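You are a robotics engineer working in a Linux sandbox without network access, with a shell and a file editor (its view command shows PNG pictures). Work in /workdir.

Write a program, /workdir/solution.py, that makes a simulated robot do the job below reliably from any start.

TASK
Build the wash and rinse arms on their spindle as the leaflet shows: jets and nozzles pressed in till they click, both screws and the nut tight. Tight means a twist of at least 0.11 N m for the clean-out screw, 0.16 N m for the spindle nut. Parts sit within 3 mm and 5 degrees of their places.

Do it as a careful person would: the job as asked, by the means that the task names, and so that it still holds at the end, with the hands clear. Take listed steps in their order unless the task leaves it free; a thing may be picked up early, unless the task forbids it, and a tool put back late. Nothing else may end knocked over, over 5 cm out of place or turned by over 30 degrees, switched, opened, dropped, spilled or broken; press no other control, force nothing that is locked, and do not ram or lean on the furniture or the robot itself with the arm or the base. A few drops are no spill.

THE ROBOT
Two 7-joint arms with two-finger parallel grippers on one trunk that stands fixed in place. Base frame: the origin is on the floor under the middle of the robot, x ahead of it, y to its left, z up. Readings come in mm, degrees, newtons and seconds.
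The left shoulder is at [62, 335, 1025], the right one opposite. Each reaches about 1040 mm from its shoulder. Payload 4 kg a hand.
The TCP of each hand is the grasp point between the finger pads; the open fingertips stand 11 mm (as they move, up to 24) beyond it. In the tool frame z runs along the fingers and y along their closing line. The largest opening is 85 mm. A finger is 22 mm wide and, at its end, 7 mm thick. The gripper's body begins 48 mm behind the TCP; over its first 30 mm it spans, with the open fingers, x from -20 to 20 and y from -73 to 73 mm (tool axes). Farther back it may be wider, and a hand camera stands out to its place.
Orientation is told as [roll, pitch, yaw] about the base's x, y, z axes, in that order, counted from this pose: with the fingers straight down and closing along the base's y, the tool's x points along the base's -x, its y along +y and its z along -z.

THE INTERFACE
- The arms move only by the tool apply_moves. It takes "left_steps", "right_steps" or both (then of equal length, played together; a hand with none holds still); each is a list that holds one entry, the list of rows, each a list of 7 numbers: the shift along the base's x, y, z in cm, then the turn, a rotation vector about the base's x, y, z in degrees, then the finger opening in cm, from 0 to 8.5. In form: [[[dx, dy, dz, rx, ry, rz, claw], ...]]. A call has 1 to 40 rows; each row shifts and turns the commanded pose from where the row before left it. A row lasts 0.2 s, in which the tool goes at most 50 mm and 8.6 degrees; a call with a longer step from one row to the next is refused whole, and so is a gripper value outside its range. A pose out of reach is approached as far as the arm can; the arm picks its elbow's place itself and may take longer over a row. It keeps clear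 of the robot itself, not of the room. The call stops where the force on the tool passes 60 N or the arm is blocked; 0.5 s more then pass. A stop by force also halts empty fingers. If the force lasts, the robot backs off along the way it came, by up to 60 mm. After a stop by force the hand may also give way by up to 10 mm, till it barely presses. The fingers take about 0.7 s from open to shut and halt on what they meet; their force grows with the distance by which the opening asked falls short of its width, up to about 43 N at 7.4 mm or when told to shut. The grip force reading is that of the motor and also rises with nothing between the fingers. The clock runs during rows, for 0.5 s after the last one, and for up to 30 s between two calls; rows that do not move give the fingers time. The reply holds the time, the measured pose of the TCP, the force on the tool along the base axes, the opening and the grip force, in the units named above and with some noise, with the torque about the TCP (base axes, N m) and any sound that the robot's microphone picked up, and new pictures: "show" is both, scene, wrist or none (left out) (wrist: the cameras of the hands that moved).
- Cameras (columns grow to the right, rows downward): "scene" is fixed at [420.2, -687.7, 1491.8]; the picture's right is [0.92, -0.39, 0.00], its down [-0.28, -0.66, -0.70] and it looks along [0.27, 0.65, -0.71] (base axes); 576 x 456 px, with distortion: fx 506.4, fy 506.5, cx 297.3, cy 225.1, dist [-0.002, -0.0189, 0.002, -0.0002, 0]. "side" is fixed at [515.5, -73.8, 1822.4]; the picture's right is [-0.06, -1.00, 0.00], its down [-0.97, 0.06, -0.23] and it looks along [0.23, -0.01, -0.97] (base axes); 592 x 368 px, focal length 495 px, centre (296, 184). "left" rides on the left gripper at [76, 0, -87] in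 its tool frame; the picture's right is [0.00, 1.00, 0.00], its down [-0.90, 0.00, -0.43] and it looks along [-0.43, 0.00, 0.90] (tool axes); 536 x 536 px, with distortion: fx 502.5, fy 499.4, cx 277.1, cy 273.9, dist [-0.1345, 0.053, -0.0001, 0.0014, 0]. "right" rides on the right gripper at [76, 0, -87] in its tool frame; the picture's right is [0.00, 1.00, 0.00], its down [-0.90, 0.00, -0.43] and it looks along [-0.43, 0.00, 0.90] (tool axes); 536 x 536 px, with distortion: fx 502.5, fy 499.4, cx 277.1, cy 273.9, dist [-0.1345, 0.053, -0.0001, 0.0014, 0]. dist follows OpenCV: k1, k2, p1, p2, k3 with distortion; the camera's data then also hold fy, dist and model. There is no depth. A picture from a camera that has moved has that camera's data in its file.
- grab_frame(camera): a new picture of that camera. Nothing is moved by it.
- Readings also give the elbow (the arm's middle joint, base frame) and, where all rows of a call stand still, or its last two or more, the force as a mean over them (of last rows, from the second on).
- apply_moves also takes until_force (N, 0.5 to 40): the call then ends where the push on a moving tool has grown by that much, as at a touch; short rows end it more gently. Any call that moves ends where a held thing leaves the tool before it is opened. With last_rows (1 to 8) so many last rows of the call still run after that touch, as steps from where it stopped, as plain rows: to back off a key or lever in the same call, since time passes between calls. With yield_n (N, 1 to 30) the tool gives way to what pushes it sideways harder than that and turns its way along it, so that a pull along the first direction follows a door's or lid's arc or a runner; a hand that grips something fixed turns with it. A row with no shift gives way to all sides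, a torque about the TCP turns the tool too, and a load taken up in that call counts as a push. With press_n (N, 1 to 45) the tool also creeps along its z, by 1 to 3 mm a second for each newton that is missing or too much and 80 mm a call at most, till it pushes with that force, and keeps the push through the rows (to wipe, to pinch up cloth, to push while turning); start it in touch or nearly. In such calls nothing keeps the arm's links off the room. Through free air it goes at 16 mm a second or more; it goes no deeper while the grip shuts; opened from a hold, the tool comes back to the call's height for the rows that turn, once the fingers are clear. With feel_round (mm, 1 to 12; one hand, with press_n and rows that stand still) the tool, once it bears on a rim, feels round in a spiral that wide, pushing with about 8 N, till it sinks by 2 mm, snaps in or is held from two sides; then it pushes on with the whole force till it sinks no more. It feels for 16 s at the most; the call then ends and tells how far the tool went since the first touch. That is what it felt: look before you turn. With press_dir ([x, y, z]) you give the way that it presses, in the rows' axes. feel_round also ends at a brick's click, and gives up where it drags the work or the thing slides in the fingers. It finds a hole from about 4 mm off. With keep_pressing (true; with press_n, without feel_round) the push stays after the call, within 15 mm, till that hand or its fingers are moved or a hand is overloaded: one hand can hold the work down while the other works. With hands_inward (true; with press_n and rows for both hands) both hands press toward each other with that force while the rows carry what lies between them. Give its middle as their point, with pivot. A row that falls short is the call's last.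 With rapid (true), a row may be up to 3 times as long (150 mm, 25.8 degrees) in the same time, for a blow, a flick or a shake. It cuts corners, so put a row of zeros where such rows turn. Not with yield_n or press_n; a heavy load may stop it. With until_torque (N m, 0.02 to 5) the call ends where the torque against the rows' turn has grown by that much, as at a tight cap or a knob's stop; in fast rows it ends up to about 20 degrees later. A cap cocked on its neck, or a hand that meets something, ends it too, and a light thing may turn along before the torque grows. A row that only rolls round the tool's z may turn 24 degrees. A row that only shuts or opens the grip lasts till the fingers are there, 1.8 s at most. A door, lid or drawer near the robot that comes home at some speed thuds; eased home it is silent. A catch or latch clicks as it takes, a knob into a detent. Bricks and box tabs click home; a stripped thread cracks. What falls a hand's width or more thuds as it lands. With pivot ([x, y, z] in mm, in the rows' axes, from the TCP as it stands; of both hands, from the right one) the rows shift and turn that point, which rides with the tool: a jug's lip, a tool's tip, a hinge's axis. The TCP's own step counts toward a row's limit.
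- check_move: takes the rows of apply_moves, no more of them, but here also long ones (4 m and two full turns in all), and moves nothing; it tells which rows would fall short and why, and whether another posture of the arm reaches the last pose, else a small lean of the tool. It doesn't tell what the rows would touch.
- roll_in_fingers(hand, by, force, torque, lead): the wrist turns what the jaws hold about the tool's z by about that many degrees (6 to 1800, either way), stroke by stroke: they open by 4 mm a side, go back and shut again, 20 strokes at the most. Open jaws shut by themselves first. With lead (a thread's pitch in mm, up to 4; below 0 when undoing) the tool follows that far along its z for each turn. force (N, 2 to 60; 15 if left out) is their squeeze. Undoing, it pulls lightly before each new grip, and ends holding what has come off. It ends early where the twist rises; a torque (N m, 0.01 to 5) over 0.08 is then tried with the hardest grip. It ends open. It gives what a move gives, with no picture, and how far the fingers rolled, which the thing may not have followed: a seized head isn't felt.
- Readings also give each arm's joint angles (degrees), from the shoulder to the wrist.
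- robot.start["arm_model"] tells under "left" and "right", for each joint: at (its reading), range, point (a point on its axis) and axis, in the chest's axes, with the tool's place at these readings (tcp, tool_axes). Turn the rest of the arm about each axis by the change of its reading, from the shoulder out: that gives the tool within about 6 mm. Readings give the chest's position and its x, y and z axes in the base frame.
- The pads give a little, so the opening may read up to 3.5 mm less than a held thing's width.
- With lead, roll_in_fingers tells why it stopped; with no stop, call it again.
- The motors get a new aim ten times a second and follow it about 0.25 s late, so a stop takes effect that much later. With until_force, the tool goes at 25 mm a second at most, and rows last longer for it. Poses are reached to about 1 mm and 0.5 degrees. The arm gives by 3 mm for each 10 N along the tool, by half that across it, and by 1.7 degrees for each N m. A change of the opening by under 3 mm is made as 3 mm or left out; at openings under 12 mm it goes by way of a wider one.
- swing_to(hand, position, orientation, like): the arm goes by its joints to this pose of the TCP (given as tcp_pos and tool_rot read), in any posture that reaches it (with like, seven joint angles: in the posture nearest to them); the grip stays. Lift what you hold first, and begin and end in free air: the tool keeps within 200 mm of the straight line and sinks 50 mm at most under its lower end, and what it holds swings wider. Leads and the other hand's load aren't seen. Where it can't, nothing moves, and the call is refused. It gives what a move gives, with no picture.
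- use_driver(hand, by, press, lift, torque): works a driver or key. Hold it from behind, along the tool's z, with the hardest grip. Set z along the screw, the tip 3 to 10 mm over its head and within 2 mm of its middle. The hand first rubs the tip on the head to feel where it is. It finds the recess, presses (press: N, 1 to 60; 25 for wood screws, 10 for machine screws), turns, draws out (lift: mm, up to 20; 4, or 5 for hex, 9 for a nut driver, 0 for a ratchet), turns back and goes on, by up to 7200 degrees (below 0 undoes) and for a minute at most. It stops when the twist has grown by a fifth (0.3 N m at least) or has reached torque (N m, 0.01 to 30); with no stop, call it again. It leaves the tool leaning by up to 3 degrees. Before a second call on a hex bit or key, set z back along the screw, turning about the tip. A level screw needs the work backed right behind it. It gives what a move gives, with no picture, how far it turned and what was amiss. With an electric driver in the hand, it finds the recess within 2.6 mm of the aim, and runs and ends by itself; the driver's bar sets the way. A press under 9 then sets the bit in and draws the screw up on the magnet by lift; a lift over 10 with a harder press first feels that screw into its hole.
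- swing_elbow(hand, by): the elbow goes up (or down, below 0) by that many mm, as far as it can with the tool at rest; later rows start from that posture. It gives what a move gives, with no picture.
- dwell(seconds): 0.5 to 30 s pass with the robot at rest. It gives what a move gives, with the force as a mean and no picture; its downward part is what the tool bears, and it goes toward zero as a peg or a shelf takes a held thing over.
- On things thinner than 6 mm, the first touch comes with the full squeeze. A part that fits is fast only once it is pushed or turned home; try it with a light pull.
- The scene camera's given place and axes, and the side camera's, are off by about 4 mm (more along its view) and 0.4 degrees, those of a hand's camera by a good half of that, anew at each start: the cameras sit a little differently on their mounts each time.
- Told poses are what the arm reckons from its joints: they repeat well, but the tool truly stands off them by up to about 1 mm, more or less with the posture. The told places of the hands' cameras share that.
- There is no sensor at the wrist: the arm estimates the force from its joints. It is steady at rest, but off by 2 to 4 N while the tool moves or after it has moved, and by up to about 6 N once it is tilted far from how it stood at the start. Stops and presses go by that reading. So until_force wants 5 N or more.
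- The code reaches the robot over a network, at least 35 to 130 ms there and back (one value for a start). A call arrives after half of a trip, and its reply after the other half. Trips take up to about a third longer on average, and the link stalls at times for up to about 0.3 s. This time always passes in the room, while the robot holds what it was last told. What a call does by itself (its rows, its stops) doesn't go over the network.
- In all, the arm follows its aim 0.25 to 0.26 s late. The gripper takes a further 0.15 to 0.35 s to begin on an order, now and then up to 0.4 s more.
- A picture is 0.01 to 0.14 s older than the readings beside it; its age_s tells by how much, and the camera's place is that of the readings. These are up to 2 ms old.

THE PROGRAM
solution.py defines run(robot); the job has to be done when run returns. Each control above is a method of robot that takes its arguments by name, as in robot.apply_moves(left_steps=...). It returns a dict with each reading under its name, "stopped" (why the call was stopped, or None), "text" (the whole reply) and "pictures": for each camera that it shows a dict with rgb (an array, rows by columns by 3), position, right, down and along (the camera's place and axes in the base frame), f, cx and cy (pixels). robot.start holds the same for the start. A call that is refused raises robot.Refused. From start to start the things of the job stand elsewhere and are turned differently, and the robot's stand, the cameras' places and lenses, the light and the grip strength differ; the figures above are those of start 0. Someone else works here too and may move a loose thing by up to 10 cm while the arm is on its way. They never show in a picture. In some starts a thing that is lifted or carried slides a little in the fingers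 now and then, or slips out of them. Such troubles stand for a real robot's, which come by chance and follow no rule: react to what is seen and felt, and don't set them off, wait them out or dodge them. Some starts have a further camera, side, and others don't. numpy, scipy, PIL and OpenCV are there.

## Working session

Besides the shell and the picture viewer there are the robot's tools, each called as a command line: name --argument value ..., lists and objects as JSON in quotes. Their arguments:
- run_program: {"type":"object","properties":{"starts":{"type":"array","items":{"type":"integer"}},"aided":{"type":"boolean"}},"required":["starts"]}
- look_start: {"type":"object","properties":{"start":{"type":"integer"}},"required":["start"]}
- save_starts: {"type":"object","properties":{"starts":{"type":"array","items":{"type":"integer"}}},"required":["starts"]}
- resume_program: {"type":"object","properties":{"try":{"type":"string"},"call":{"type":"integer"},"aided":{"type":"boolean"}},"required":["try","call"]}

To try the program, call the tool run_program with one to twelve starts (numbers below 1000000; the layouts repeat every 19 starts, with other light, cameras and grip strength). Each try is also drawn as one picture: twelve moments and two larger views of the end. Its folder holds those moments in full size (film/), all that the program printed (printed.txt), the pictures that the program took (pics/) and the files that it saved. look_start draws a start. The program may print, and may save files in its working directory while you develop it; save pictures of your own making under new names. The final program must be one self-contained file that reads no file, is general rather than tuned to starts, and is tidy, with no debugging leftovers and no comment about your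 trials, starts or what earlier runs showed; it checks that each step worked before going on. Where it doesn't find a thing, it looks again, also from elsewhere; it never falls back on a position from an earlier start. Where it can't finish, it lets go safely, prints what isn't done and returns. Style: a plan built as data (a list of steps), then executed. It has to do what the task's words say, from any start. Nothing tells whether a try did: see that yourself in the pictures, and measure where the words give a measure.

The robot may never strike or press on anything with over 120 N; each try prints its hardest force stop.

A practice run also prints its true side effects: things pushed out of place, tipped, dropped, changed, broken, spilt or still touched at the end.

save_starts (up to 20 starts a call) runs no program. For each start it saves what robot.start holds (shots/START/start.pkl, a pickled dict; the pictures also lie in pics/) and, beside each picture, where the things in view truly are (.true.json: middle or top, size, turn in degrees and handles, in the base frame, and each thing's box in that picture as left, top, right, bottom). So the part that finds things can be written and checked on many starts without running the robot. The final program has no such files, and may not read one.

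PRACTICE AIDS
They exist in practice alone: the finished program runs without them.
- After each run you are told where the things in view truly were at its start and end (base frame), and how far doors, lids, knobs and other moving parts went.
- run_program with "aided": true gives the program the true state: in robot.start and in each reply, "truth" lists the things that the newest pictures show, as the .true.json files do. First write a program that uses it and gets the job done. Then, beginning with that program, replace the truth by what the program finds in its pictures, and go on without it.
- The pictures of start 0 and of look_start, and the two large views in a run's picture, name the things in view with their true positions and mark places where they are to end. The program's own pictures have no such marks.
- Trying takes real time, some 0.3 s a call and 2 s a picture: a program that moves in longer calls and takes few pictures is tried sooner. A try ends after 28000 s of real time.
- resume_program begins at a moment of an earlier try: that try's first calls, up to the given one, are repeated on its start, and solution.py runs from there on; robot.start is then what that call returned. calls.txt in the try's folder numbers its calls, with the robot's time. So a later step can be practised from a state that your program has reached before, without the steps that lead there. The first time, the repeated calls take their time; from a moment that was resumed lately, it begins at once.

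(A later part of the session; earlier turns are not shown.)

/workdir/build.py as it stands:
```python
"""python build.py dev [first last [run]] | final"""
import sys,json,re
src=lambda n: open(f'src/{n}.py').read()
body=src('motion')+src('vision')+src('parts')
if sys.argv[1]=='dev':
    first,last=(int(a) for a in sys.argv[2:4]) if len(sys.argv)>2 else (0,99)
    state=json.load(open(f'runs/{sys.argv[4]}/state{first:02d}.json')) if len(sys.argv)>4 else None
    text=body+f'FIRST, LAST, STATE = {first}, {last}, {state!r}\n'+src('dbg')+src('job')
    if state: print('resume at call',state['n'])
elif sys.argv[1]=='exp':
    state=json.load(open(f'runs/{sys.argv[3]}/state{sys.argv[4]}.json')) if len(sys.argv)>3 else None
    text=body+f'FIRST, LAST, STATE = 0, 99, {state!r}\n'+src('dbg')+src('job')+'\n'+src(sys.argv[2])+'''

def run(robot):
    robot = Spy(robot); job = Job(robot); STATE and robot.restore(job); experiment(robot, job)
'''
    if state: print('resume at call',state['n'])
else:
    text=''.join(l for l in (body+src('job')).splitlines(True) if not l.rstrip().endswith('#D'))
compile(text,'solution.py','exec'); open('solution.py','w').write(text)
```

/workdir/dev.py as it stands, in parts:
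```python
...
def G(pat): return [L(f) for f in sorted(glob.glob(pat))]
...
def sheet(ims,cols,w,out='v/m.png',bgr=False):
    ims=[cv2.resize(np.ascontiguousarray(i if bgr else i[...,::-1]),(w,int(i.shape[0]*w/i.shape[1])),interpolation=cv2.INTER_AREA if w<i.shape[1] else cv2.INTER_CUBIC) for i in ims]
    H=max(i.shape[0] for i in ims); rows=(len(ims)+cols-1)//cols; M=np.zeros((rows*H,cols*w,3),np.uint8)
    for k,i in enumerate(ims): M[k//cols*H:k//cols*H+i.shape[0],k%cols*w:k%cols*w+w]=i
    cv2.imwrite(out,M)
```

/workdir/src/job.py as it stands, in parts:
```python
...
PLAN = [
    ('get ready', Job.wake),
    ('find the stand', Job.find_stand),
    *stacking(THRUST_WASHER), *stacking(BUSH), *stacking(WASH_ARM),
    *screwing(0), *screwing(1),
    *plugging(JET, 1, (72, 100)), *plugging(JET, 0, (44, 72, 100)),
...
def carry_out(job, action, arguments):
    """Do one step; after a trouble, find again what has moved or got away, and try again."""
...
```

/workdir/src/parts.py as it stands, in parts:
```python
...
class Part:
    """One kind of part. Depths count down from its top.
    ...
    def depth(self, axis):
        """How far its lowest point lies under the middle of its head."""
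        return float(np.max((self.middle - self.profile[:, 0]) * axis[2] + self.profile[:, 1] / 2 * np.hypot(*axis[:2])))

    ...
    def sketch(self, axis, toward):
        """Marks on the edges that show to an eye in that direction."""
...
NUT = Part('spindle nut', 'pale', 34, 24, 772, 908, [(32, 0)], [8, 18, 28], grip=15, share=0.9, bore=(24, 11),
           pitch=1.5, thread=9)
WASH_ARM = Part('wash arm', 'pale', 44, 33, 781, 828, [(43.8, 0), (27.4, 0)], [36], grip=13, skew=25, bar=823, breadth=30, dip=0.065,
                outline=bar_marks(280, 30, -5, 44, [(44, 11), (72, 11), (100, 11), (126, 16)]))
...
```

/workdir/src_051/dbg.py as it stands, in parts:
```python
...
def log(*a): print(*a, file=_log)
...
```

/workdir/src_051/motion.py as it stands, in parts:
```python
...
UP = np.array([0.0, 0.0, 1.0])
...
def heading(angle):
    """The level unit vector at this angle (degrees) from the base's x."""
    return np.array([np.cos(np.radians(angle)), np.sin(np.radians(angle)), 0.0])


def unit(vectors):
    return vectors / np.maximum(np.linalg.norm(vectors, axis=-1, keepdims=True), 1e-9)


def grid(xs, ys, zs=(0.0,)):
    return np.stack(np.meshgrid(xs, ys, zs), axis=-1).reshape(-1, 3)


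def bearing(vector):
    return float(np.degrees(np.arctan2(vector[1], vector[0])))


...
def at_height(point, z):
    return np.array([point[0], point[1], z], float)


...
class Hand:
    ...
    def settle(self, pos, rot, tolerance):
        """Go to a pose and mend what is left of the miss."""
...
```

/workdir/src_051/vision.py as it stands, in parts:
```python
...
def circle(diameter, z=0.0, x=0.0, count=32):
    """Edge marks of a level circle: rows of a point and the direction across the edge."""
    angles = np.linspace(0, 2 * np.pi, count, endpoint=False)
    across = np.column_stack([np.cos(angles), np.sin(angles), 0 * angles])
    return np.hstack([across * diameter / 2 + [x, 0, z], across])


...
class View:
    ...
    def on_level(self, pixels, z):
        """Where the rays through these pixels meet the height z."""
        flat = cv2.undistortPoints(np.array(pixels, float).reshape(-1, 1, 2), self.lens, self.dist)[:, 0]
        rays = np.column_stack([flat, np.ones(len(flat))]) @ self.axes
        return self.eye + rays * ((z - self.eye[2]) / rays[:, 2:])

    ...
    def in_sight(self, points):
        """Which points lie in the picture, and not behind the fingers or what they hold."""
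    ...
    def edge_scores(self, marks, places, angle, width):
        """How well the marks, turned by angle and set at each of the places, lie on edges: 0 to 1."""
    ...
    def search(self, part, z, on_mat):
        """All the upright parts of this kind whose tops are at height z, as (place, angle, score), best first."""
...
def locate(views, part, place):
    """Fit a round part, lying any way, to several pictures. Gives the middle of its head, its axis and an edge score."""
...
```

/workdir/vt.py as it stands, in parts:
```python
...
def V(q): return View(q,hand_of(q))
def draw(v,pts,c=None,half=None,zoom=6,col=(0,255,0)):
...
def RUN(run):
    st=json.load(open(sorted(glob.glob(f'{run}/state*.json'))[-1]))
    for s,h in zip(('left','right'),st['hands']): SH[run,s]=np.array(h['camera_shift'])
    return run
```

```bash
cd /workdir && grep -E '^(===|entered|felt|SCREW|TROUBLE|locate|ways|set down| +TRUE clean)' runs/061_start410/log.txt | cut -c1-200
```

```text
=== turn a clean-out screw tight into the wash arm
    TRUE clean-out screw [725.0, -420.0, 765.0] -90.0 0 [748.0, 781.0]
    TRUE clean-out screw [726.0, -420.0, 810.0] -90.0 0 [794.0, 827.0]
    TRUE clean-out screw [575.0, -180.0, 870.0] -73.0 0 [853.0, 886.0]
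entered 3.8 [ 4.9  2.1 21.6] [-3.5 -1.1  9.9]
    TRUE clean-out screw [627.0, -161.0, 828.0] -73.0 0 [812.0, 845.0]
    TRUE clean-out screw [790.0, -420.0, 765.0] -90.0 0 [748.0, 781.0]
SCREW the jaws are shut, and hold nothing
    TRUE clean-out screw [790.0, -420.0, 765.0] -90.0 0 [748.0, 781.0]
TROUBLE the clean-out screw has left its hole
locate clean-out screw [ 938. -491.  759.] [ 950.  -497.5  771.4] [ 0.23  0.28 -0.93] 0.24
    TRUE clean-out screw [790.0, -420.0, 765.0] -90.0 0 [748.0, 781.0]
locate clean-out screw [ 917. -539.  759.] [ 928.4 -537.7  775.3] [-0.01 -0.25 -0.97] 0.23
    TRUE clean-out screw [790.0, -420.0, 765.0] -90.0 0 [748.0, 781.0]
locate clean-out screw [ 674. -162.  759.] [ 675.5 -151.7  763.7] [-0.42 -0.41 -0.81] 0.23
    TRUE clean-out screw [790.0, -420.0, 765.0] -90.0 0 [748.0, 781.0]
locate clean-out screw [ 732. -144.  759.] [ 742.1 -136.5  756.4] [ 0.9   0.09 -0.44] 0.28
    TRUE clean-out screw [790.0, -420.0, 765.0] -90.0 0 [748.0, 781.0]
locate clean-out screw [ 786. -679.  759.] [ 773.5 -672.   781.2] [ 0.54  0.22 -0.81] 0.15
    TRUE clean-out screw [790.0, -420.0, 765.0] -90.0 0 [748.0, 781.0]
locate clean-out screw [ 846. -679.  759.] [ 853.4 -674.2  779.7] [ 0.37  0.16 -0.91] 0.13
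    TRUE clean-out screw [790.0, -420.0, 765.0] -90.0 0 [748.0, 781.0]
locate clean-out screw [677. -93. 759.] [684.6 -99.  759.6] [-0.3  -0.18  0.93] 0.29
    TRUE clean-out screw [790.0, -420.0, 765.0] -90.0 0 [748.0, 781.0]
locate clean-out screw [663. 130. 759.] [665.  119.1 761.1] [ 0.03  0.56 -0.83] 0.26
    TRUE clean-out screw [790.0, -420.0, 765.0] -90.0 0 [748.0, 781.0]
locate clean-out screw [732. 145. 759.] [738.4 145.1 755.4] [ 0.04 -0.66  0.75] 0.25
    TRUE clean-out screw [790.0, -420.0, 765.0] -90.0 0 [748.0, 781.0]
TROUBLE the clean-out screw is not to be found
locate clean-out screw [ 937. -492.  759.] [ 949.9 -497.5  771.9] [ 0.23  0.28 -0.93] 0.24
    TRUE clean-out screw [790.0, -420.0, 765.0] -90.0 0 [748.0, 781.0]
locate clean-out screw [ 914. -539.  759.] [ 925.1 -543.8  765. ] [-0.34  0.17  0.92] 0.23
    TRUE clean-out screw [790.0, -420.0, 765.0] -90.0 0 [748.0, 781.0]
locate clean-out screw [ 679. -159.  759.] [ 690.3 -154.5  758.7] [ 0.11 -0.28 -0.95] 0.27
    TRUE clean-out screw [790.0, -420.0, 765.0] -90.0 0 [748.0, 781.0]
locate clean-out screw [ 733. -143.  759.] [ 747.7 -134.6  751.5] [ 0.88  0.26 -0.4 ] 0.28
    TRUE clean-out screw [790.0, -420.0, 765.0] -90.0 0 [748.0, 781.0]
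locate clean-out screw [ 900. -548.  759.] [ 908.9 -549.5  778.4] [ 0.41  0.25 -0.88] 0.24
    TRUE clean-out screw [790.0, -420.0, 765.0] -90.0 0 [748.0, 781.0]
locate clean-out screw [ 849. -679.  759.] [ 862.4 -674.2  786. ] [-0.04  0.31 -0.95] 0.14
    TRUE clean-out screw [790.0, -420.0, 765.0] -90.0 0 [748.0, 781.0]
locate clean-out screw [686. -96. 759.] [685.  -99.5 760.6] [-0.32 -0.19  0.93] 0.28
    TRUE clean-out screw [790.0, -420.0, 765.0] -90.0 0 [748.0, 781.0]
locate clean-out screw [664. 127. 759.] [664.7 117.8 762.4] [ 0.14  0.42 -0.9 ] 0.28
    TRUE clean-out screw [790.0, -420.0, 765.0] -90.0 0 [748.0, 781.0]
locate clean-out screw [734. 135. 759.] [738.9 144.6 754.6] [-0.01 -0.58  0.81] 0.26
    TRUE clean-out screw [790.0, -420.0, 765.0] -90.0 0 [748.0, 781.0]
TROUBLE the clean-out screw is not to be found
locate clean-out screw [ 938. -489.  759.] [ 950.6 -496.4  768.9] [ 0.28  0.26 -0.93] 0.24
    TRUE clean-out screw [790.0, -420.0, 765.0] -90.0 0 [748.0, 781.0]
locate clean-out screw [ 915. -539.  759.] [ 927.1 -534.2  774.9] [-0.57 -0.62  0.55] 0.23
    TRUE clean-out screw [790.0, -420.0, 765.0] -90.0 0 [748.0, 781.0]
locate clean-out screw [ 685. -157.  759.] [ 691.3 -154.4  758.9] [ 0.15 -0.29 -0.95] 0.26
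    TRUE clean-out screw [790.0, -420.0, 765.0] -90.0 0 [748.0, 781.0]
locate clean-out screw [ 733. -143.  759.] [ 745.  -135.6  752.6] [ 0.9   0.19 -0.4 ] 0.28
    TRUE clean-out screw [790.0, -420.0, 765.0] -90.0 0 [748.0, 781.0]
locate clean-out screw [ 787. -680.  759.] [ 772.6 -673.9  777.5] [ 0.37  0.14 -0.92] 0.14
    TRUE clean-out screw [790.0, -420.0, 765.0] -90.0 0 [748.0, 781.0]
locate clean-out screw [ 847. -680.  759.] [ 858.5 -673.9  783.6] [-0.56  0.25 -0.79] 0.15
    TRUE clean-out screw [790.0, -420.0, 765.0] -90.0 0 [748.0, 781.0]
locate clean-out screw [686. -97. 759.] [ 681.9 -104.1  767.9] [-0.34  0.09  0.94] 0.27
    TRUE clean-out screw [790.0, -420.0, 765.0] -90.0 0 [748.0, 781.0]
locate clean-out screw [665. 129. 759.] [664.8 118.9 761.7] [ 0.06  0.55 -0.83] 0.25
    TRUE clean-out screw [790.0, -420.0, 765.0] -90.0 0 [748.0, 781.0]
locate clean-out screw [735. 134. 759.] [738.9 144.2 754.7] [-0.01 -0.56  0.83] 0.26
    TRUE clean-out screw [790.0, -420.0, 765.0] -90.0 0 [748.0, 781.0]
TROUBLE the clean-out screw is not to be found
locate clean-out screw [ 938. -493.  759.] [ 948.4 -494.7  768.6] [ 0.04  0.45 -0.89] 0.25
    TRUE clean-out screw [790.0, -420.0, 765.0] -90.0 0 [748.0, 781.0]
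locate clean-out screw [ 913. -539.  759.] [ 925.2 -543.7  764.4] [-0.34  0.17  0.92] 0.23
    TRUE clean-out screw [790.0, -420.0, 765.0] -90.0 0 [748.0, 781.0]
locate clean-out screw [ 689. -155.  759.] [ 687.1 -150.3  758. ] [ 0.62  0.46 -0.63] 0.22
    TRUE clean-out screw [790.0, -420.0, 765.0] -90.0 0 [748.0, 781.0]
locate clean-out screw [ 733. -143.  759.] [ 744.  -135.7  753.5] [ 0.9   0.16 -0.4 ] 0.28
    TRUE clean-out screw [790.0, -420.0, 765.0] -90.0 0 [748.0, 781.0]
locate clean-out screw [ 848. -680.  759.] [ 857.7 -673.3  783. ] [ 0.55  0.19 -0.81] 0.14
    TRUE clean-out screw [790.0, -420.0, 765.0] -90.0 0 [748.0, 781.0]
locate clean-out screw [688. -98. 759.] [685.8 -99.2 759. ] [-0.33 -0.18  0.92] 0.29
    TRUE clean-out screw [790.0, -420.0, 765.0] -90.0 0 [748.0, 781.0]
locate clean-out screw [664. 127. 759.] [664.9 118.  762. ] [ 0.07  0.42 -0.91] 0.28
    TRUE clean-out screw [790.0, -420.0, 765.0] -90.0 0 [748.0, 781.0]
locate clean-out screw [733. 138. 759.] [736.8 147.3 759. ] [ 0.08 -0.78  0.62] 0.24
    TRUE clean-out screw [790.0, -420.0, 765.0] -90.0 0 [748.0, 781.0]
TROUBLE the clean-out screw is not to be found
locate clean-out screw [ 937. -493.  759.] [ 951.9 -489.8  757.4] [ 0.98 -0.09 -0.2 ] 0.26
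    TRUE clean-out screw [790.0, -420.0, 765.0] -90.0 0 [748.0, 781.0]
locate clean-out screw [ 914. -539.  759.] [ 926.5 -534.5  775.3] [-0.55 -0.6   0.57] 0.23
    TRUE clean-out screw [790.0, -420.0, 765.0] -90.0 0 [748.0, 781.0]
locate clean-out screw [ 673. -161.  759.] [ 685.8 -149.8  765.7] [ 0.49  0.15 -0.86] 0.22
    TRUE clean-out screw [790.0, -420.0, 765.0] -90.0 0 [748.0, 781.0]
locate clean-out screw [ 732. -143.  759.] [ 743.4 -136.   754.4] [ 0.9   0.16 -0.4 ] 0.28
    TRUE clean-out screw [790.0, -420.0, 765.0] -90.0 0 [748.0, 781.0]
locate clean-out screw [ 847. -679.  759.] [ 854.4 -674.9  780.6] [ 0.43  0.08 -0.9 ] 0.13
    TRUE clean-out screw [790.0, -420.0, 765.0] -90.0 0 [748.0, 781.0]
locate clean-out screw [687. -95. 759.] [685.1 -98.9 759.6] [-0.3  -0.13  0.95] 0.29
    TRUE clean-out screw [790.0, -420.0, 765.0] -90.0 0 [748.0, 781.0]
locate clean-out screw [735. 134. 759.] [738.9 145.6 754.6] [ 0.33 -0.3  -0.89] 0.25
    TRUE clean-out screw [790.0, -420.0, 765.0] -90.0 0 [748.0, 781.0]
locate clean-out screw [663. 131. 759.] [661.9 120.1 760.1] [ 0.88 -0.44  0.19] 0.24
    TRUE clean-out screw [790.0, -420.0, 765.0] -90.0 0 [748.0, 781.0]
TROUBLE the clean-out screw is not to be found
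```

```bash
cd /workdir && cat > src/e14.py <<'E'
def experiment(robot, job):
    hand = job.right
    real = job.over_hole
    offsets = [(-5, 0), (4.5, 0), (0, 0), (0, 0)]
    def off(part, half, radius):
        hole = real(part, half, radius)
        out = heading(job.angles[WASH_ARM] + 180 * half)
        dr, dt = offsets.pop(0) if offsets else (0, 0)
        hand.settle(hand.aim + out * dr + np.cross(UP, out) * dt, hand.aim_rot, 0.3)
        return hole
    job.over_hole = off
    for name, action, *arguments in PLAN[8:12]:
        log('===', name)
        carry_out(job, action, arguments)
E
python build.py exp e14 054_start410 08
```

```text
resume at call 95
```

resume_program --try "054_start410" --call 95 --aided true

```text
start 410: the program ran to its end; ended at 542 s after 127 calls; force stops 0; side effects: none; picture: runs/062_start410/film.png
truly, at the start (base frame, mm): spindle stand middle [742.0, -118.0, 820.0], turned -85.0 degrees; thrust washer middle [599.0, 332.0, 752.0], turned -73.0 degrees; bearing bush middle [616.0, 277.0, 765.0], turned -73.0 degrees; wash arm middle [779.0, 270.0, 764.0], turned -73.0 degrees; arm spacer middle [631.0, 225.0, 759.0], turned -73.0 degrees; rinse arm middle [708.0, 248.0, 760.0], turned -73.0 degrees; top washer middle [647.0, 173.0, 752.0], turned -73.0 degrees; clean-out screw middle [790.0, -420.0, 765.0], turned -90.0 degrees; clean-out screw middle [725.0, -420.0, 765.0], turned -90.0 degrees; wash jet middle [790.0, -265.0, 759.0], turned -90.0 degrees; wash jet middle [790.0, -315.0, 759.0], turned -90.0 degrees; wash jet middle [790.0, -365.0, 759.0], turned -90.0 degrees; wash jet middle [725.0, -265.0, 759.0], turned -90.0 degrees; wash jet middle [725.0, -315.0, 759.0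], turned -90.0 degrees; wash jet middle [725.0, -365.0, 759.0], turned -90.0 degrees; rinse nozzle middle [660.0, -265.0, 758.0], turned -90.0 degrees
truly, at the end (base frame, mm): spindle stand middle [742.0, -118.0, 820.0], turned -85.0 degrees; thrust washer middle [742.0, -118.0, 790.0], turned -92.0 degrees; bearing bush middle [742.0, -118.0, 812.0], turned -70.0 degrees; wash arm middle [743.0, -117.0, 811.0], turned -160.0 degrees; arm spacer middle [631.0, 225.0, 759.0], turned -73.0 degrees; rinse arm middle [708.0, 248.0, 760.0], turned -73.0 degrees; top washer middle [647.0, 173.0, 752.0], turned -73.0 degrees; clean-out screw middle [624.0, -161.0, 827.0], turned -59.0 degrees; clean-out screw middle [861.0, -74.0, 827.0], turned 110.0 degrees; wash jet middle [790.0, -265.0, 759.0], turned -90.0 degrees; wash jet middle [790.0, -315.0, 759.0], turned -90.0 degrees; wash jet middle [790.0, -365.0, 759.0], turned -90.0 degrees; wash jet middle [725.0, -265.0, 759.0], turned -90.0 degrees; wash jet middle [725.0, -315.0, 759.0], turned -90.0 degrees; wash jet middle [725.0, -365.0, 759.0], turned -90.0 degrees; rinse nozzle middle [660.0, -265.0, 758.0], turned -90.0 degrees
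```

```bash
cd /workdir && grep -E '^(===|entered|felt|SCREW|TROUBLE|locate|ways|set down| +TRUE clean)' runs/062_start410/log.txt | cut -c1-200 | head -40
```

```text
=== turn a clean-out screw tight into the wash arm
    TRUE clean-out screw [725.0, -420.0, 765.0] -90.0 0 [748.0, 781.0]
    TRUE clean-out screw [725.0, -420.0, 810.0] -90.0 0 [793.0, 826.0]
    TRUE clean-out screw [574.0, -180.0, 870.0] -72.0 0 [853.0, 886.0]
entered 3.8 [ 5.4  2.2 21.6] [-1.7 -1.3 10.6]
    TRUE clean-out screw [627.0, -162.0, 828.0] -72.0 0 [812.0, 845.0]
felt -1.4 [-0.1  1.5 16.4] [1.6 1.1 1.6]
    TRUE clean-out screw [624.0, -161.0, 833.0] -72.0 0 [816.0, 849.0]
SCREW the twist at the wrist rose to the torque asked for
    TRUE clean-out screw [625.0, -161.0, 827.0] -70.0 0 [810.0, 843.0]
=== see where the wash arm points
=== turn a clean-out screw tight into the wash arm
    TRUE clean-out screw [790.0, -420.0, 765.0] -90.0 0 [748.0, 781.0]
    TRUE clean-out screw [790.0, -419.0, 810.0] -90.0 1 [793.0, 826.0]
    TRUE clean-out screw [574.0, -179.0, 870.0] -73.0 0 [853.0, 887.0]
entered 3.8 [-4.3 -1.3 21.6] [-2.  -1.1 12.3]
    TRUE clean-out screw [618.0, -165.0, 829.0] -72.0 0 [812.0, 845.0]
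felt 3.5 [-4.6 -0.2 21.3] [-0.3  0.   8.6]
TROUBLE the clean-out screw does not enter its hole
locate clean-out screw [ 793. -419.  759.] [ 789.4 -420.   767.3] [-0.03 -0.04 -1.  ] 0.46
    TRUE clean-out screw [789.0, -420.0, 765.0] -79.0 0 [748.0, 781.0]
    TRUE clean-out screw [789.0, -420.0, 765.0] -79.0 0 [748.0, 781.0]
    TRUE clean-out screw [790.0, -421.0, 809.0] -79.0 0 [793.0, 826.0]
    TRUE clean-out screw [575.0, -179.0, 867.0] -61.0 0 [851.0, 884.0]
entered 2.8 [ 0.3  0.5 20.6] [-1.6 -1.3  7.6]
    TRUE clean-out screw [622.0, -161.0, 824.0] -61.0 4 [807.0, 842.0]
felt 0.4 [-0.9  2.2 18.2] [6.3 1.4 7.6]
    TRUE clean-out screw [623.0, -159.0, 833.0] -61.0 0 [816.0, 849.0]
SCREW the twist at the wrist rose to the torque asked for
    TRUE clean-out screw [624.0, -161.0, 827.0] -59.0 0 [810.0, 843.0]
=== see where the wash arm points
```

```bash
cd /workdir && cp -r src src_062 && grep -n "DROPPED" runs/058_start2*/log.txt | cut -c1-80 | paste - - | cut -c1-170; ls runs/058_start225 | tr '\n' ' '; cat dev.py
```

```text
runs/058_start220/log.txt:36:DROPPED spindle nut 7	runs/058_start220/log.txt:66:DROPPED wash arm 4
runs/058_start221/log.txt:36:DROPPED spindle nut 4	runs/058_start221/log.txt:66:DROPPED wash arm 7
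runs/058_start222/log.txt:36:DROPPED spindle nut 7	runs/058_start222/log.txt:66:DROPPED wash arm 4
runs/058_start223/log.txt:36:DROPPED spindle nut 3	runs/058_start223/log.txt:66:DROPPED wash arm 3
runs/058_start224/log.txt:37:DROPPED spindle nut 1	runs/058_start224/log.txt:67:DROPPED rinse arm 3
runs/058_start225/log.txt:36:DROPPED spindle nut 2	runs/058_start225/log.txt:66:DROPPED wash arm 5
runs/058_start226/log.txt:37:DROPPED spindle nut 1	runs/058_start226/log.txt:67:DROPPED wash arm 1
runs/058_start227/log.txt:36:DROPPED spindle nut 4	runs/058_start227/log.txt:67:DROPPED rinse arm 1
runs/058_start228/log.txt:36:DROPPED spindle nut 3	runs/058_start229/log.txt:36:DROPPED spindle nut 2
runs/058_start229/log.txt:66:DROPPED wash arm 5	runs/058_start230/log.txt:36:DROPPED spindle nut 4
runs/058_start230/log.txt:66:DROPPED wash arm 5	runs/058_start231/log.txt:36:DROPPED spindle nut 7
runs/058_start231/log.txt:66:DROPPED wash arm 5	
calls.txt film film.png log.txt p004_r_calib.pkl p007_r_calib.pkl p011_l_calib.pkl p014_l_calib.pkl p017_r_stand.pkl p021_l_survey.pkl p024_l_near.pkl p030_l_held.pkl p035_l_restsp.pkl p038_l_huntsp.pkl p041_l_exsp.pkl p044_l_exsp.pkl p047_l_exsp.pkl p052_l_survey.pkl p055_l_near.pkl p061_l_held.pkl p066_l_restwa.pkl p069_l_huntwa.pkl p072_l_exwa.pkl p075_l_exwa.pkl p078_l_exwa.pkl pics printed.txt solution.py state00.json state01.json import pickle,cv2,numpy as np,glob,os
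def L(f):
    q=pickle.load(open(f,'rb')); q['rgb']=cv2.imdecode(np.frombuffer(q['png'],np.uint8),1)[...,::-1].copy(); q['file']=f; return q
def G(pat): return [L(f) for f in sorted(glob.glob(pat))]
def tr(q,name): return [t for t in q['truth'] or [] if name in t['name']]
def sheet(ims,cols,w,out='v/m.png',bgr=False):
    ims=[cv2.resize(np.ascontiguousarray(i if bgr else i[...,::-1]),(w,int(i.shape[0]*w/i.shape[1])),interpolation=cv2.INTER_AREA if w<i.shape[1] else cv2.INTER_CUBIC) for i in ims]
    H=max(i.shape[0] for i in ims); rows=(len(ims)+cols-1)//cols; M=np.zeros((rows*H,cols*w,3),np.uint8)
    for k,i in enumerate(ims): M[k//cols*H:k//cols*H+i.shape[0],k%cols*w:k%cols*w+w]=i
    cv2.imwrite(out,M)
```

```bash
cd /workdir && cat > nut1.py <<'E'
from vt import *
import sys,time
cases={225:(579,289),229:(624,85),230:(611,174),231:(697,53)}
prof=eval(sys.argv[1]); bore=eval(sys.argv[2])
N=Part('spindle nut','pale',34,prof[-1][0],772,908,[(32,0)],[8,18,28],grip=15,share=0.9,bore=bore,profile=prof)
ims=[]
for n,xy in cases.items():
    run=RUN(f'runs/058_start{n}')
    place=np.array([*xy,760.])
    vs=[V(q) for q in G(f'{run}/p*_exsp.pkl')+G(f'{run}/p*_huntsp.pkl')+G(f'{run}/p*_restsp.pkl')]
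    vs=[v for v in vs if v.in_sight(place+circle(50)[:,:3]).all()][:4]
    t=time.time(); m,a,s=locate(vs,N,place)
    print(n,len(vs),m.round(1),a.round(2),round(s,3),'low',round(m[2]-N.depth(a),1),round(time.time()-t,1))
    row=[draw(v,m+N.sketch(a,unit(v.eye-m))[:,:3],c=m,half=30*502/np.linalg.norm(v.eye-m)) for v in vs]
    ims+=row+[row[0]*0]*(4-len(row))
sheet(ims,4,330)
E
python nut1.py "[(0,32),(1,34),(14.5,34),(17,21),(24,21)]" "(24,11)"
```

```text
225 3 [576.2 289.4 754.5] [-0.08 -0.04  1.  ] 0.299 low 745.3 2.8
229 3 [619.   86.3 763.5] [ 0.31 -0.17 -0.94] 0.284 low 744.6 2.8
230 4 [612.1 174.  753.9] [-0.01 -0.    1.  ] 0.396 low 746.0 3.7
231 4 [697.5  50.  745.8] [-0.01  0.01  1.  ] 0.509 low 737.9 3.6
```

View /workdir/v/m.png

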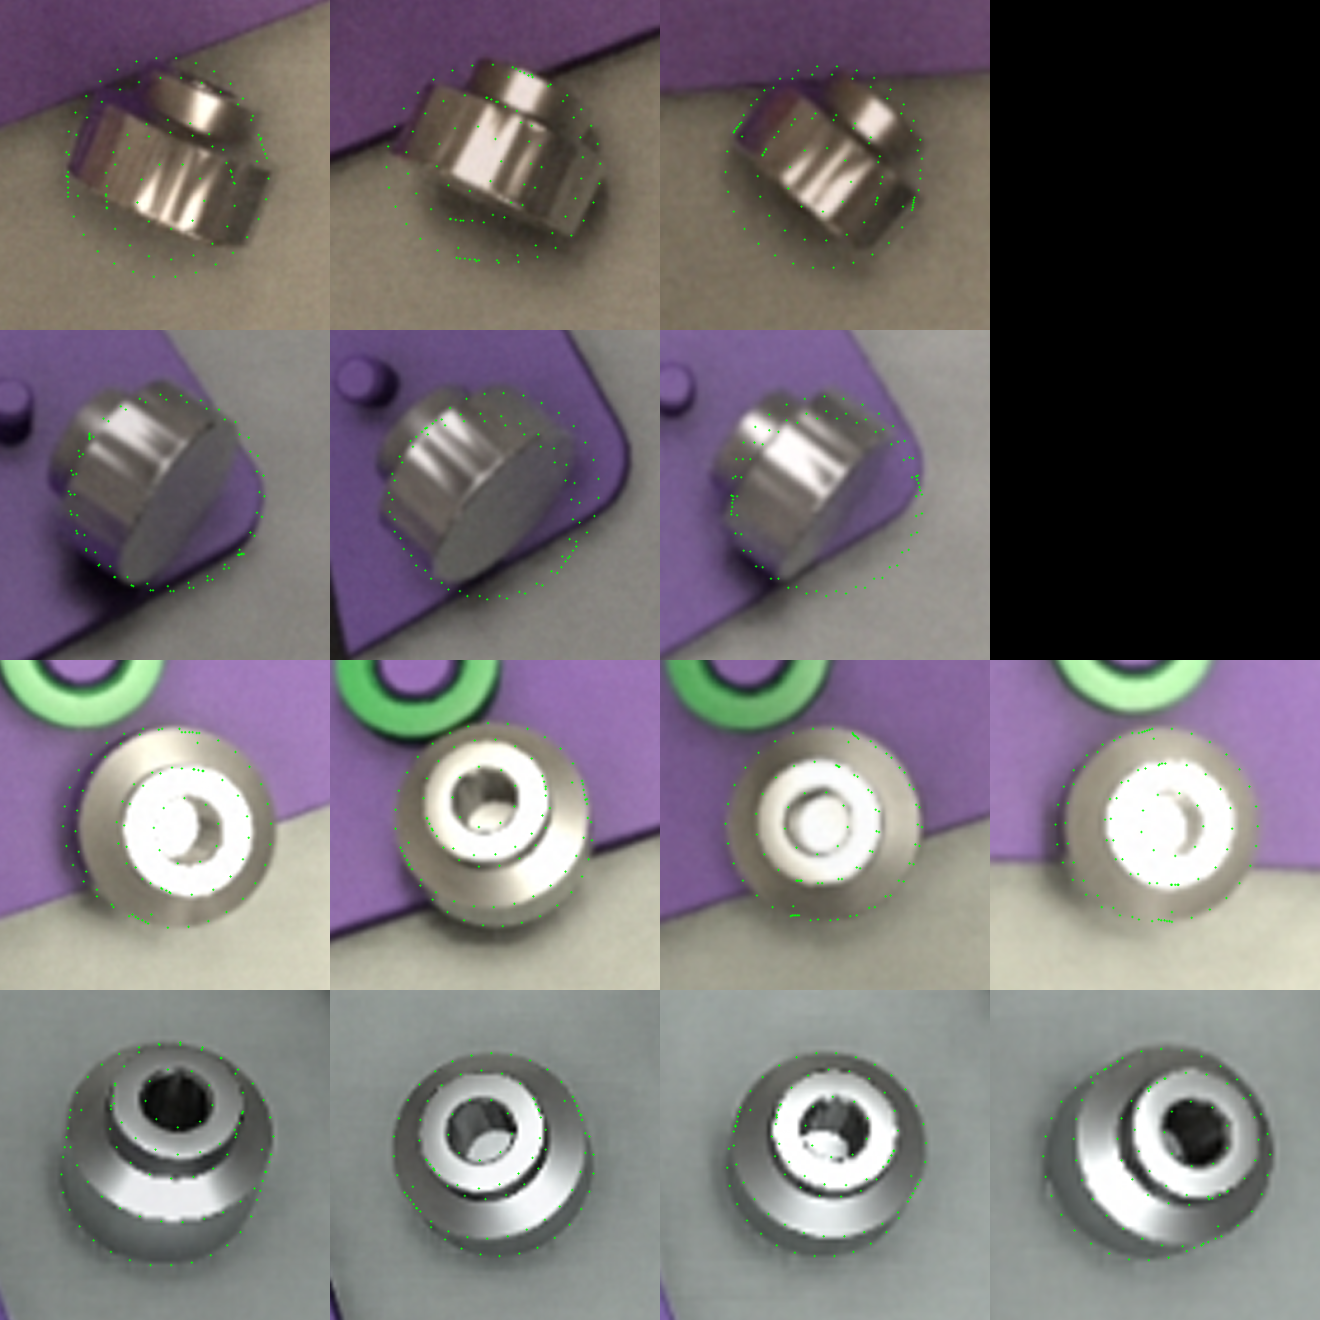

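```bash
cd /workdir && cat > nut2.py <<'E'
from vt import *
import sys,time
from scipy.optimize import minimize
cases={225:(579,289,740,None),229:(621,85,748,None),230:(612,174,748,1),231:(697,50,740,1)}
def mk(h1,h2,d,H,b): return Part('n','pale',34,H,772,908,[(32,0)],[8],bore=(H,b),profile=[(0,32),(1,34),(h1,34),(h2,d),(H,d)])
VS={}
for n,(x,y,fl,up) in cases.items():
    run=RUN(f'runs/058_start{n}'); place=np.array([x,y,760.])
    vs=[V(q) for q in G(f'{run}/p*_exsp.pkl')+G(f'{run}/p*_huntsp.pkl')+G(f'{run}/p*_restsp.pkl')]
    VS[n]=[v for v in vs if v.in_sight(place+circle(50)[:,:3]).all()][:4]
def sc(N,n,a,places,w): return sum(v.edge_scores(N.sketch(a,unit(v.eye-places[0])),places,0,w) for v in VS[n])/len(VS[n])
def pose(N,n,start=None):
    x,y,fl,up=cases[n]
    if start is None:
        best=(0,)
        for a in ([UP] if up else [heading(t) for t in range(0,360,10)]):
            pl=np.array([x,y,fl+N.depth(a)])+grid(np.arange(-14,15,1.),np.arange(-14,15,1.))
            s=sc(N,n,a,pl,1.0)
            if s.max()>best[0]: best=(s.max(),pl[s.argmax()],a)
    else: best=start
    for step in (0.6,0.3):
        _,m,a0=best; best=(0,)
        for a in ([UP] if up else [heading(bearing(a0)+t*step*4) for t in (-1,0,1)]):
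            pl=at_height(m,fl+N.depth(a))+grid(*[np.arange(-2,3)*step]*2)
            s=sc(N,n,a,pl,0.5)
            if s.max()>best[0]: best=(s.max(),pl[s.argmax()],a)
    return best
p=np.array([13,16,21,22,11.]); N=mk(*p); P={n:pose(N,n) for n in cases}
print({n:(round(b[0],3),b[1].round(1),round(bearing(b[2]))) for n,b in P.items()})
cur=sum(b[0] for b in P.values())
for step in (1,1,0.5,0.5):
    for i in range(5):
        for w in (1,-1):
            while True:
                q=p.copy(); q[i]+=w*step
                if q[1]<q[0]: break
                N=mk(*q); Q_={n:pose(N,n,P[n]) for n in cases}; s=sum(b[0] for b in Q_.values())
                if s<=cur: break
                cur,p,P=s,q,Q_
    print(p,cur)
N=mk(*p); ims=[]
print({n:(round(b[0],3),b[1].round(1),round(bearing(b[2]))) for n,b in P.items()})
for n,(s,m,a) in P.items():
    row=[draw(v,m+N.sketch(a,unit(v.eye-m))[:,:3],c=m,half=27*502/np.linalg.norm(v.eye-m)) for v in VS[n]]
    ims+=(row+[row[0]*0])[:3]
sheet(ims,3,330)
E
time python nut2.py
```

```text
{225: (np.float32(0.301), array([576.4, 288. , 757. ]), -40), 229: (np.float32(0.249), array([620.,  95., 765.]), -111), 230: (np.float32(0.403), array([611.7, 173.7, 755. ]), 0), 231: (np.float32(0.498), array([697. ,  50.4, 747. ]), 0)}
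[14. 14. 21. 21. 12.] 1.5008299
[14. 14. 21. 21. 12.] 1.5008299
[14. 14. 21. 21. 12.] 1.5008299
[14. 14. 21. 21. 12.] 1.5008299
{225: (np.float32(0.326), array([577. , 287.4, 757. ]), -40), 229: (np.float32(0.247), array([620. ,  94.4, 765. ]), -111), 230: (np.float32(0.408), array([611.7, 173.7, 755.5]), 0), 231: (np.float32(0.519), array([697.3,  50.4, 747.5]), 0)}
real	0m5.922s
user	0m6.013s
sys	0m0.084s
```

View /workdir/v/m.png

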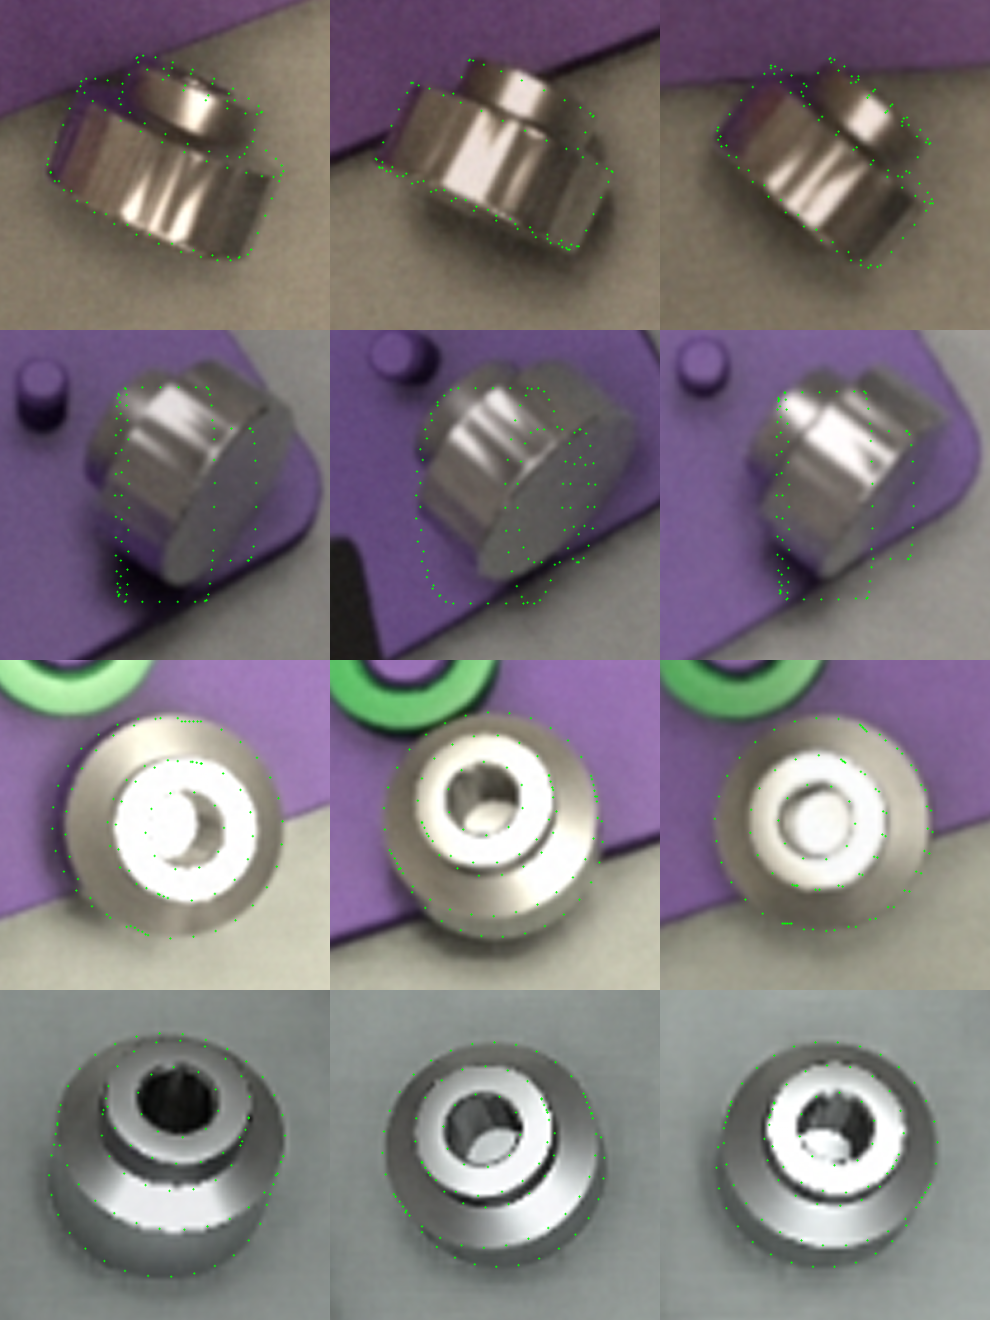

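```bash
cd /workdir && cat > nut3.py <<'E'
from vt import *
run=RUN('runs/058_start226')
qs=G(f'{run}/p*_exsp.pkl')+G(f'{run}/p*_huntsp.pkl')+G(f'{run}/p*_restsp.pkl')
sheet([q['rgb'] for q in qs],3,440)
E
python nut3.py
```

```text
(no output)
```

View /workdir/v/m.png

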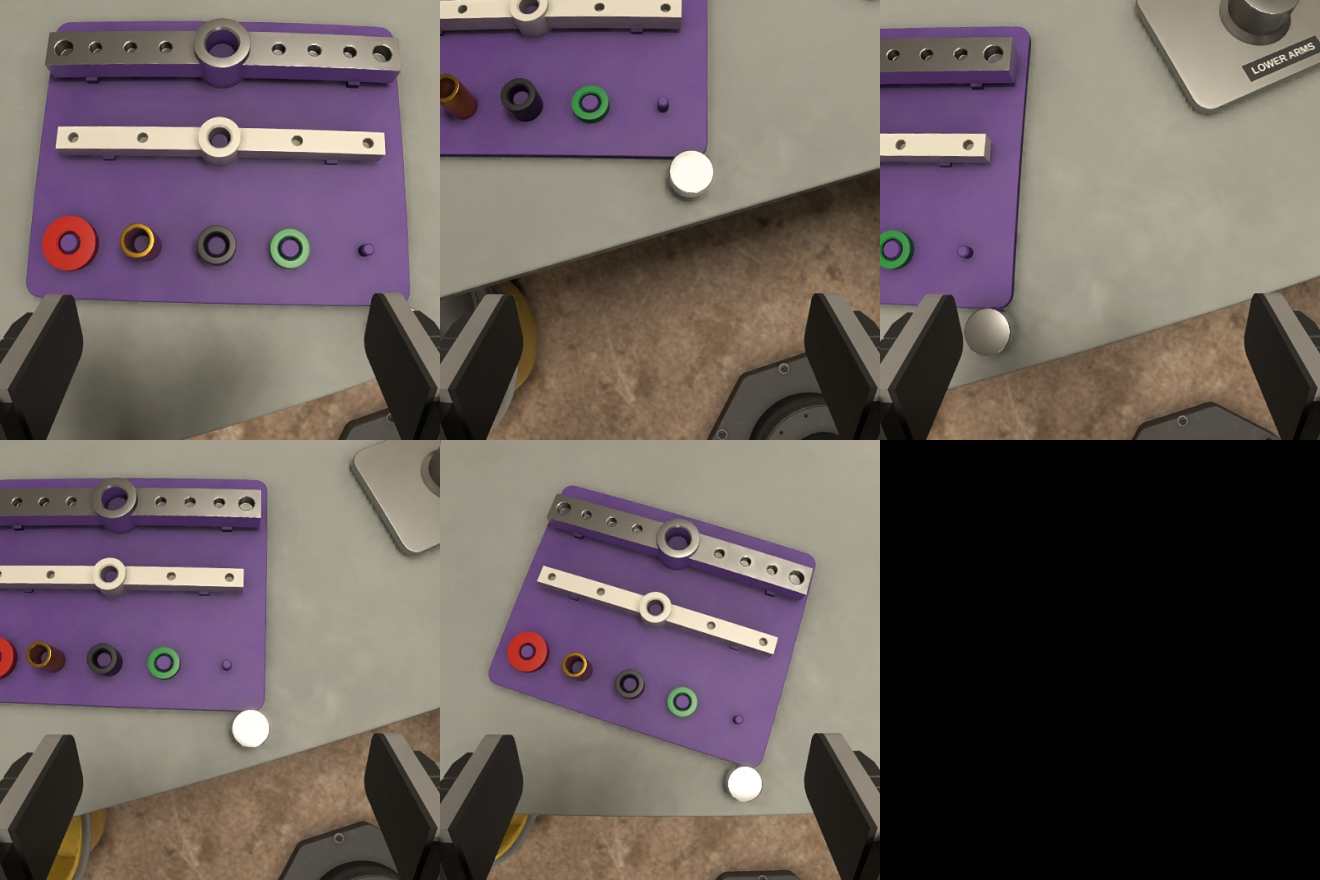

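```bash
cd /workdir && cat > nut3.py <<'E'
from vt import *
def multi(vs,marks,p,r=8):
    for step in (1,0.4,0.2):
        pl=p+grid(*[np.arange(-r,r+.01,step)]*3); s=sum(v.edge_scores(marks,pl,0,step) for v in vs)/len(vs); p=pl[s.argmax()]; r=1.5*step
    return p.round(1),round(float(s.max()),3)
run=RUN('runs/058_start226')
vs=[V(q) for q in G(f'{run}/p*_exsp.pkl')[1:]+G(f'{run}/p*_huntsp.pkl')+G(f'{run}/p*_restsp.pkl')]
p=vs[0].on_level([[(691-440)*536/440,174*536/440]],762)[0]
for d in (30,31,32,33,34): print(d,multi(vs,circle(d),p))
for n in (221,223,224,228):
    run=RUN(f'runs/058_start{n}')
    vs=[V(q) for q in G(f'{run}/p*_exsp.pkl')+G(f'{run}/p*_huntsp.pkl')+G(f'{run}/p*_restsp.pkl')]
    p=vs[-1].search(NUT,772,True)[0][0]; vs=[v for v in vs if v.in_sight(p+circle(50)[:,:3]).all()]
    print(n,len(vs),[(d,multi(vs,circle(d),p,5)) for d in (32,33)])
for n,p in ((230,[612,174,770.]),(231,[697,50,762.])):
    run=RUN(f'runs/058_start{n}'); p=np.array(p)
    vs=[V(q) for q in G(f'{run}/p*_exsp.pkl')+G(f'{run}/p*_huntsp.pkl')+G(f'{run}/p*_restsp.pkl')]; vs=[v for v in vs if v.in_sight(p+circle(50)[:,:3]).all()]
    print(n,len(vs),[(d,b,multi(vs,np.vstack([circle(d),circle(b)]),p,5)) for d,b in ((20,11),(21,11),(20,10),(21,12),(22,12))])
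    print([(d,multi(vs,circle(d),p-UP*8,4)) for d in (33,34,35)])
E
python nut3.py
```

```text
30 (array([554.9, 170.8, 767.5]), 0.335)
31 (array([555.3, 170.2, 764.1]), 0.437)
32 (array([555.3, 169.8, 761.9]), 0.573)
33 (array([555.3, 170. , 761.3]), 0.597)
34 (array([555.5, 169.6, 759.5]), 0.471)
221 3 [(32, (array([674.7, 116.5, 768.9]), 0.577)), (33, (array([675.1, 116.3, 767.5]), 0.623))]
223 3 [(32, (array([634.2, 174.9, 769.9]), 0.454)), (33, (array([634.6, 174.7, 768.3]), 0.508))]
224 3 [(32, (array([629.7, 144.4, 769.7]), 0.575)), (33, (array([630.1, 144.2, 768.3]), 0.617))]
228 3 [(32, (array([788.5, 274.2, 773.3]), 0.312)), (33, (array([789.7, 274.2, 771.9]), 0.301))]
230 4 [(20, 11, (array([611.3, 174.1, 771.3]), 0.377)), (21, 11, (array([611.7, 174.1, 770.5]), 0.436)), (20, 10, (array([610.9, 173.9, 771.9]), 0.362)), (21, 12, (array([611.7, 173.7, 768.9]), 0.447)), (22, 12, (array([611.7, 173.9, 768.9]), 0.457))]
[(33, (array([611.9, 173.7, 761.7]), 0.316)), (34, (array([611.9, 173.7, 760.9]), 0.374)), (35, (array([611.7, 173.7, 760.5]), 0.351))]
231 3 [(20, 11, (array([697.3,  50.5, 760.9]), 0.579)), (21, 11, (array([697.7,  50.3, 760.5]), 0.619)), (20, 10, (array([697.9,  49.9, 759.5]), 0.538)), (21, 12, (array([697.5,  50.3, 760.3]), 0.649)), (22, 12, (array([697.5,  50.3, 760.5]), 0.629))]
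[(33, (array([696.9,  50.5, 754.3]), 0.424)), (34, (array([697.3,  50.3, 753.3]), 0.489)), (35, (array([697.5,  50.3, 752.7]), 0.451))]
```

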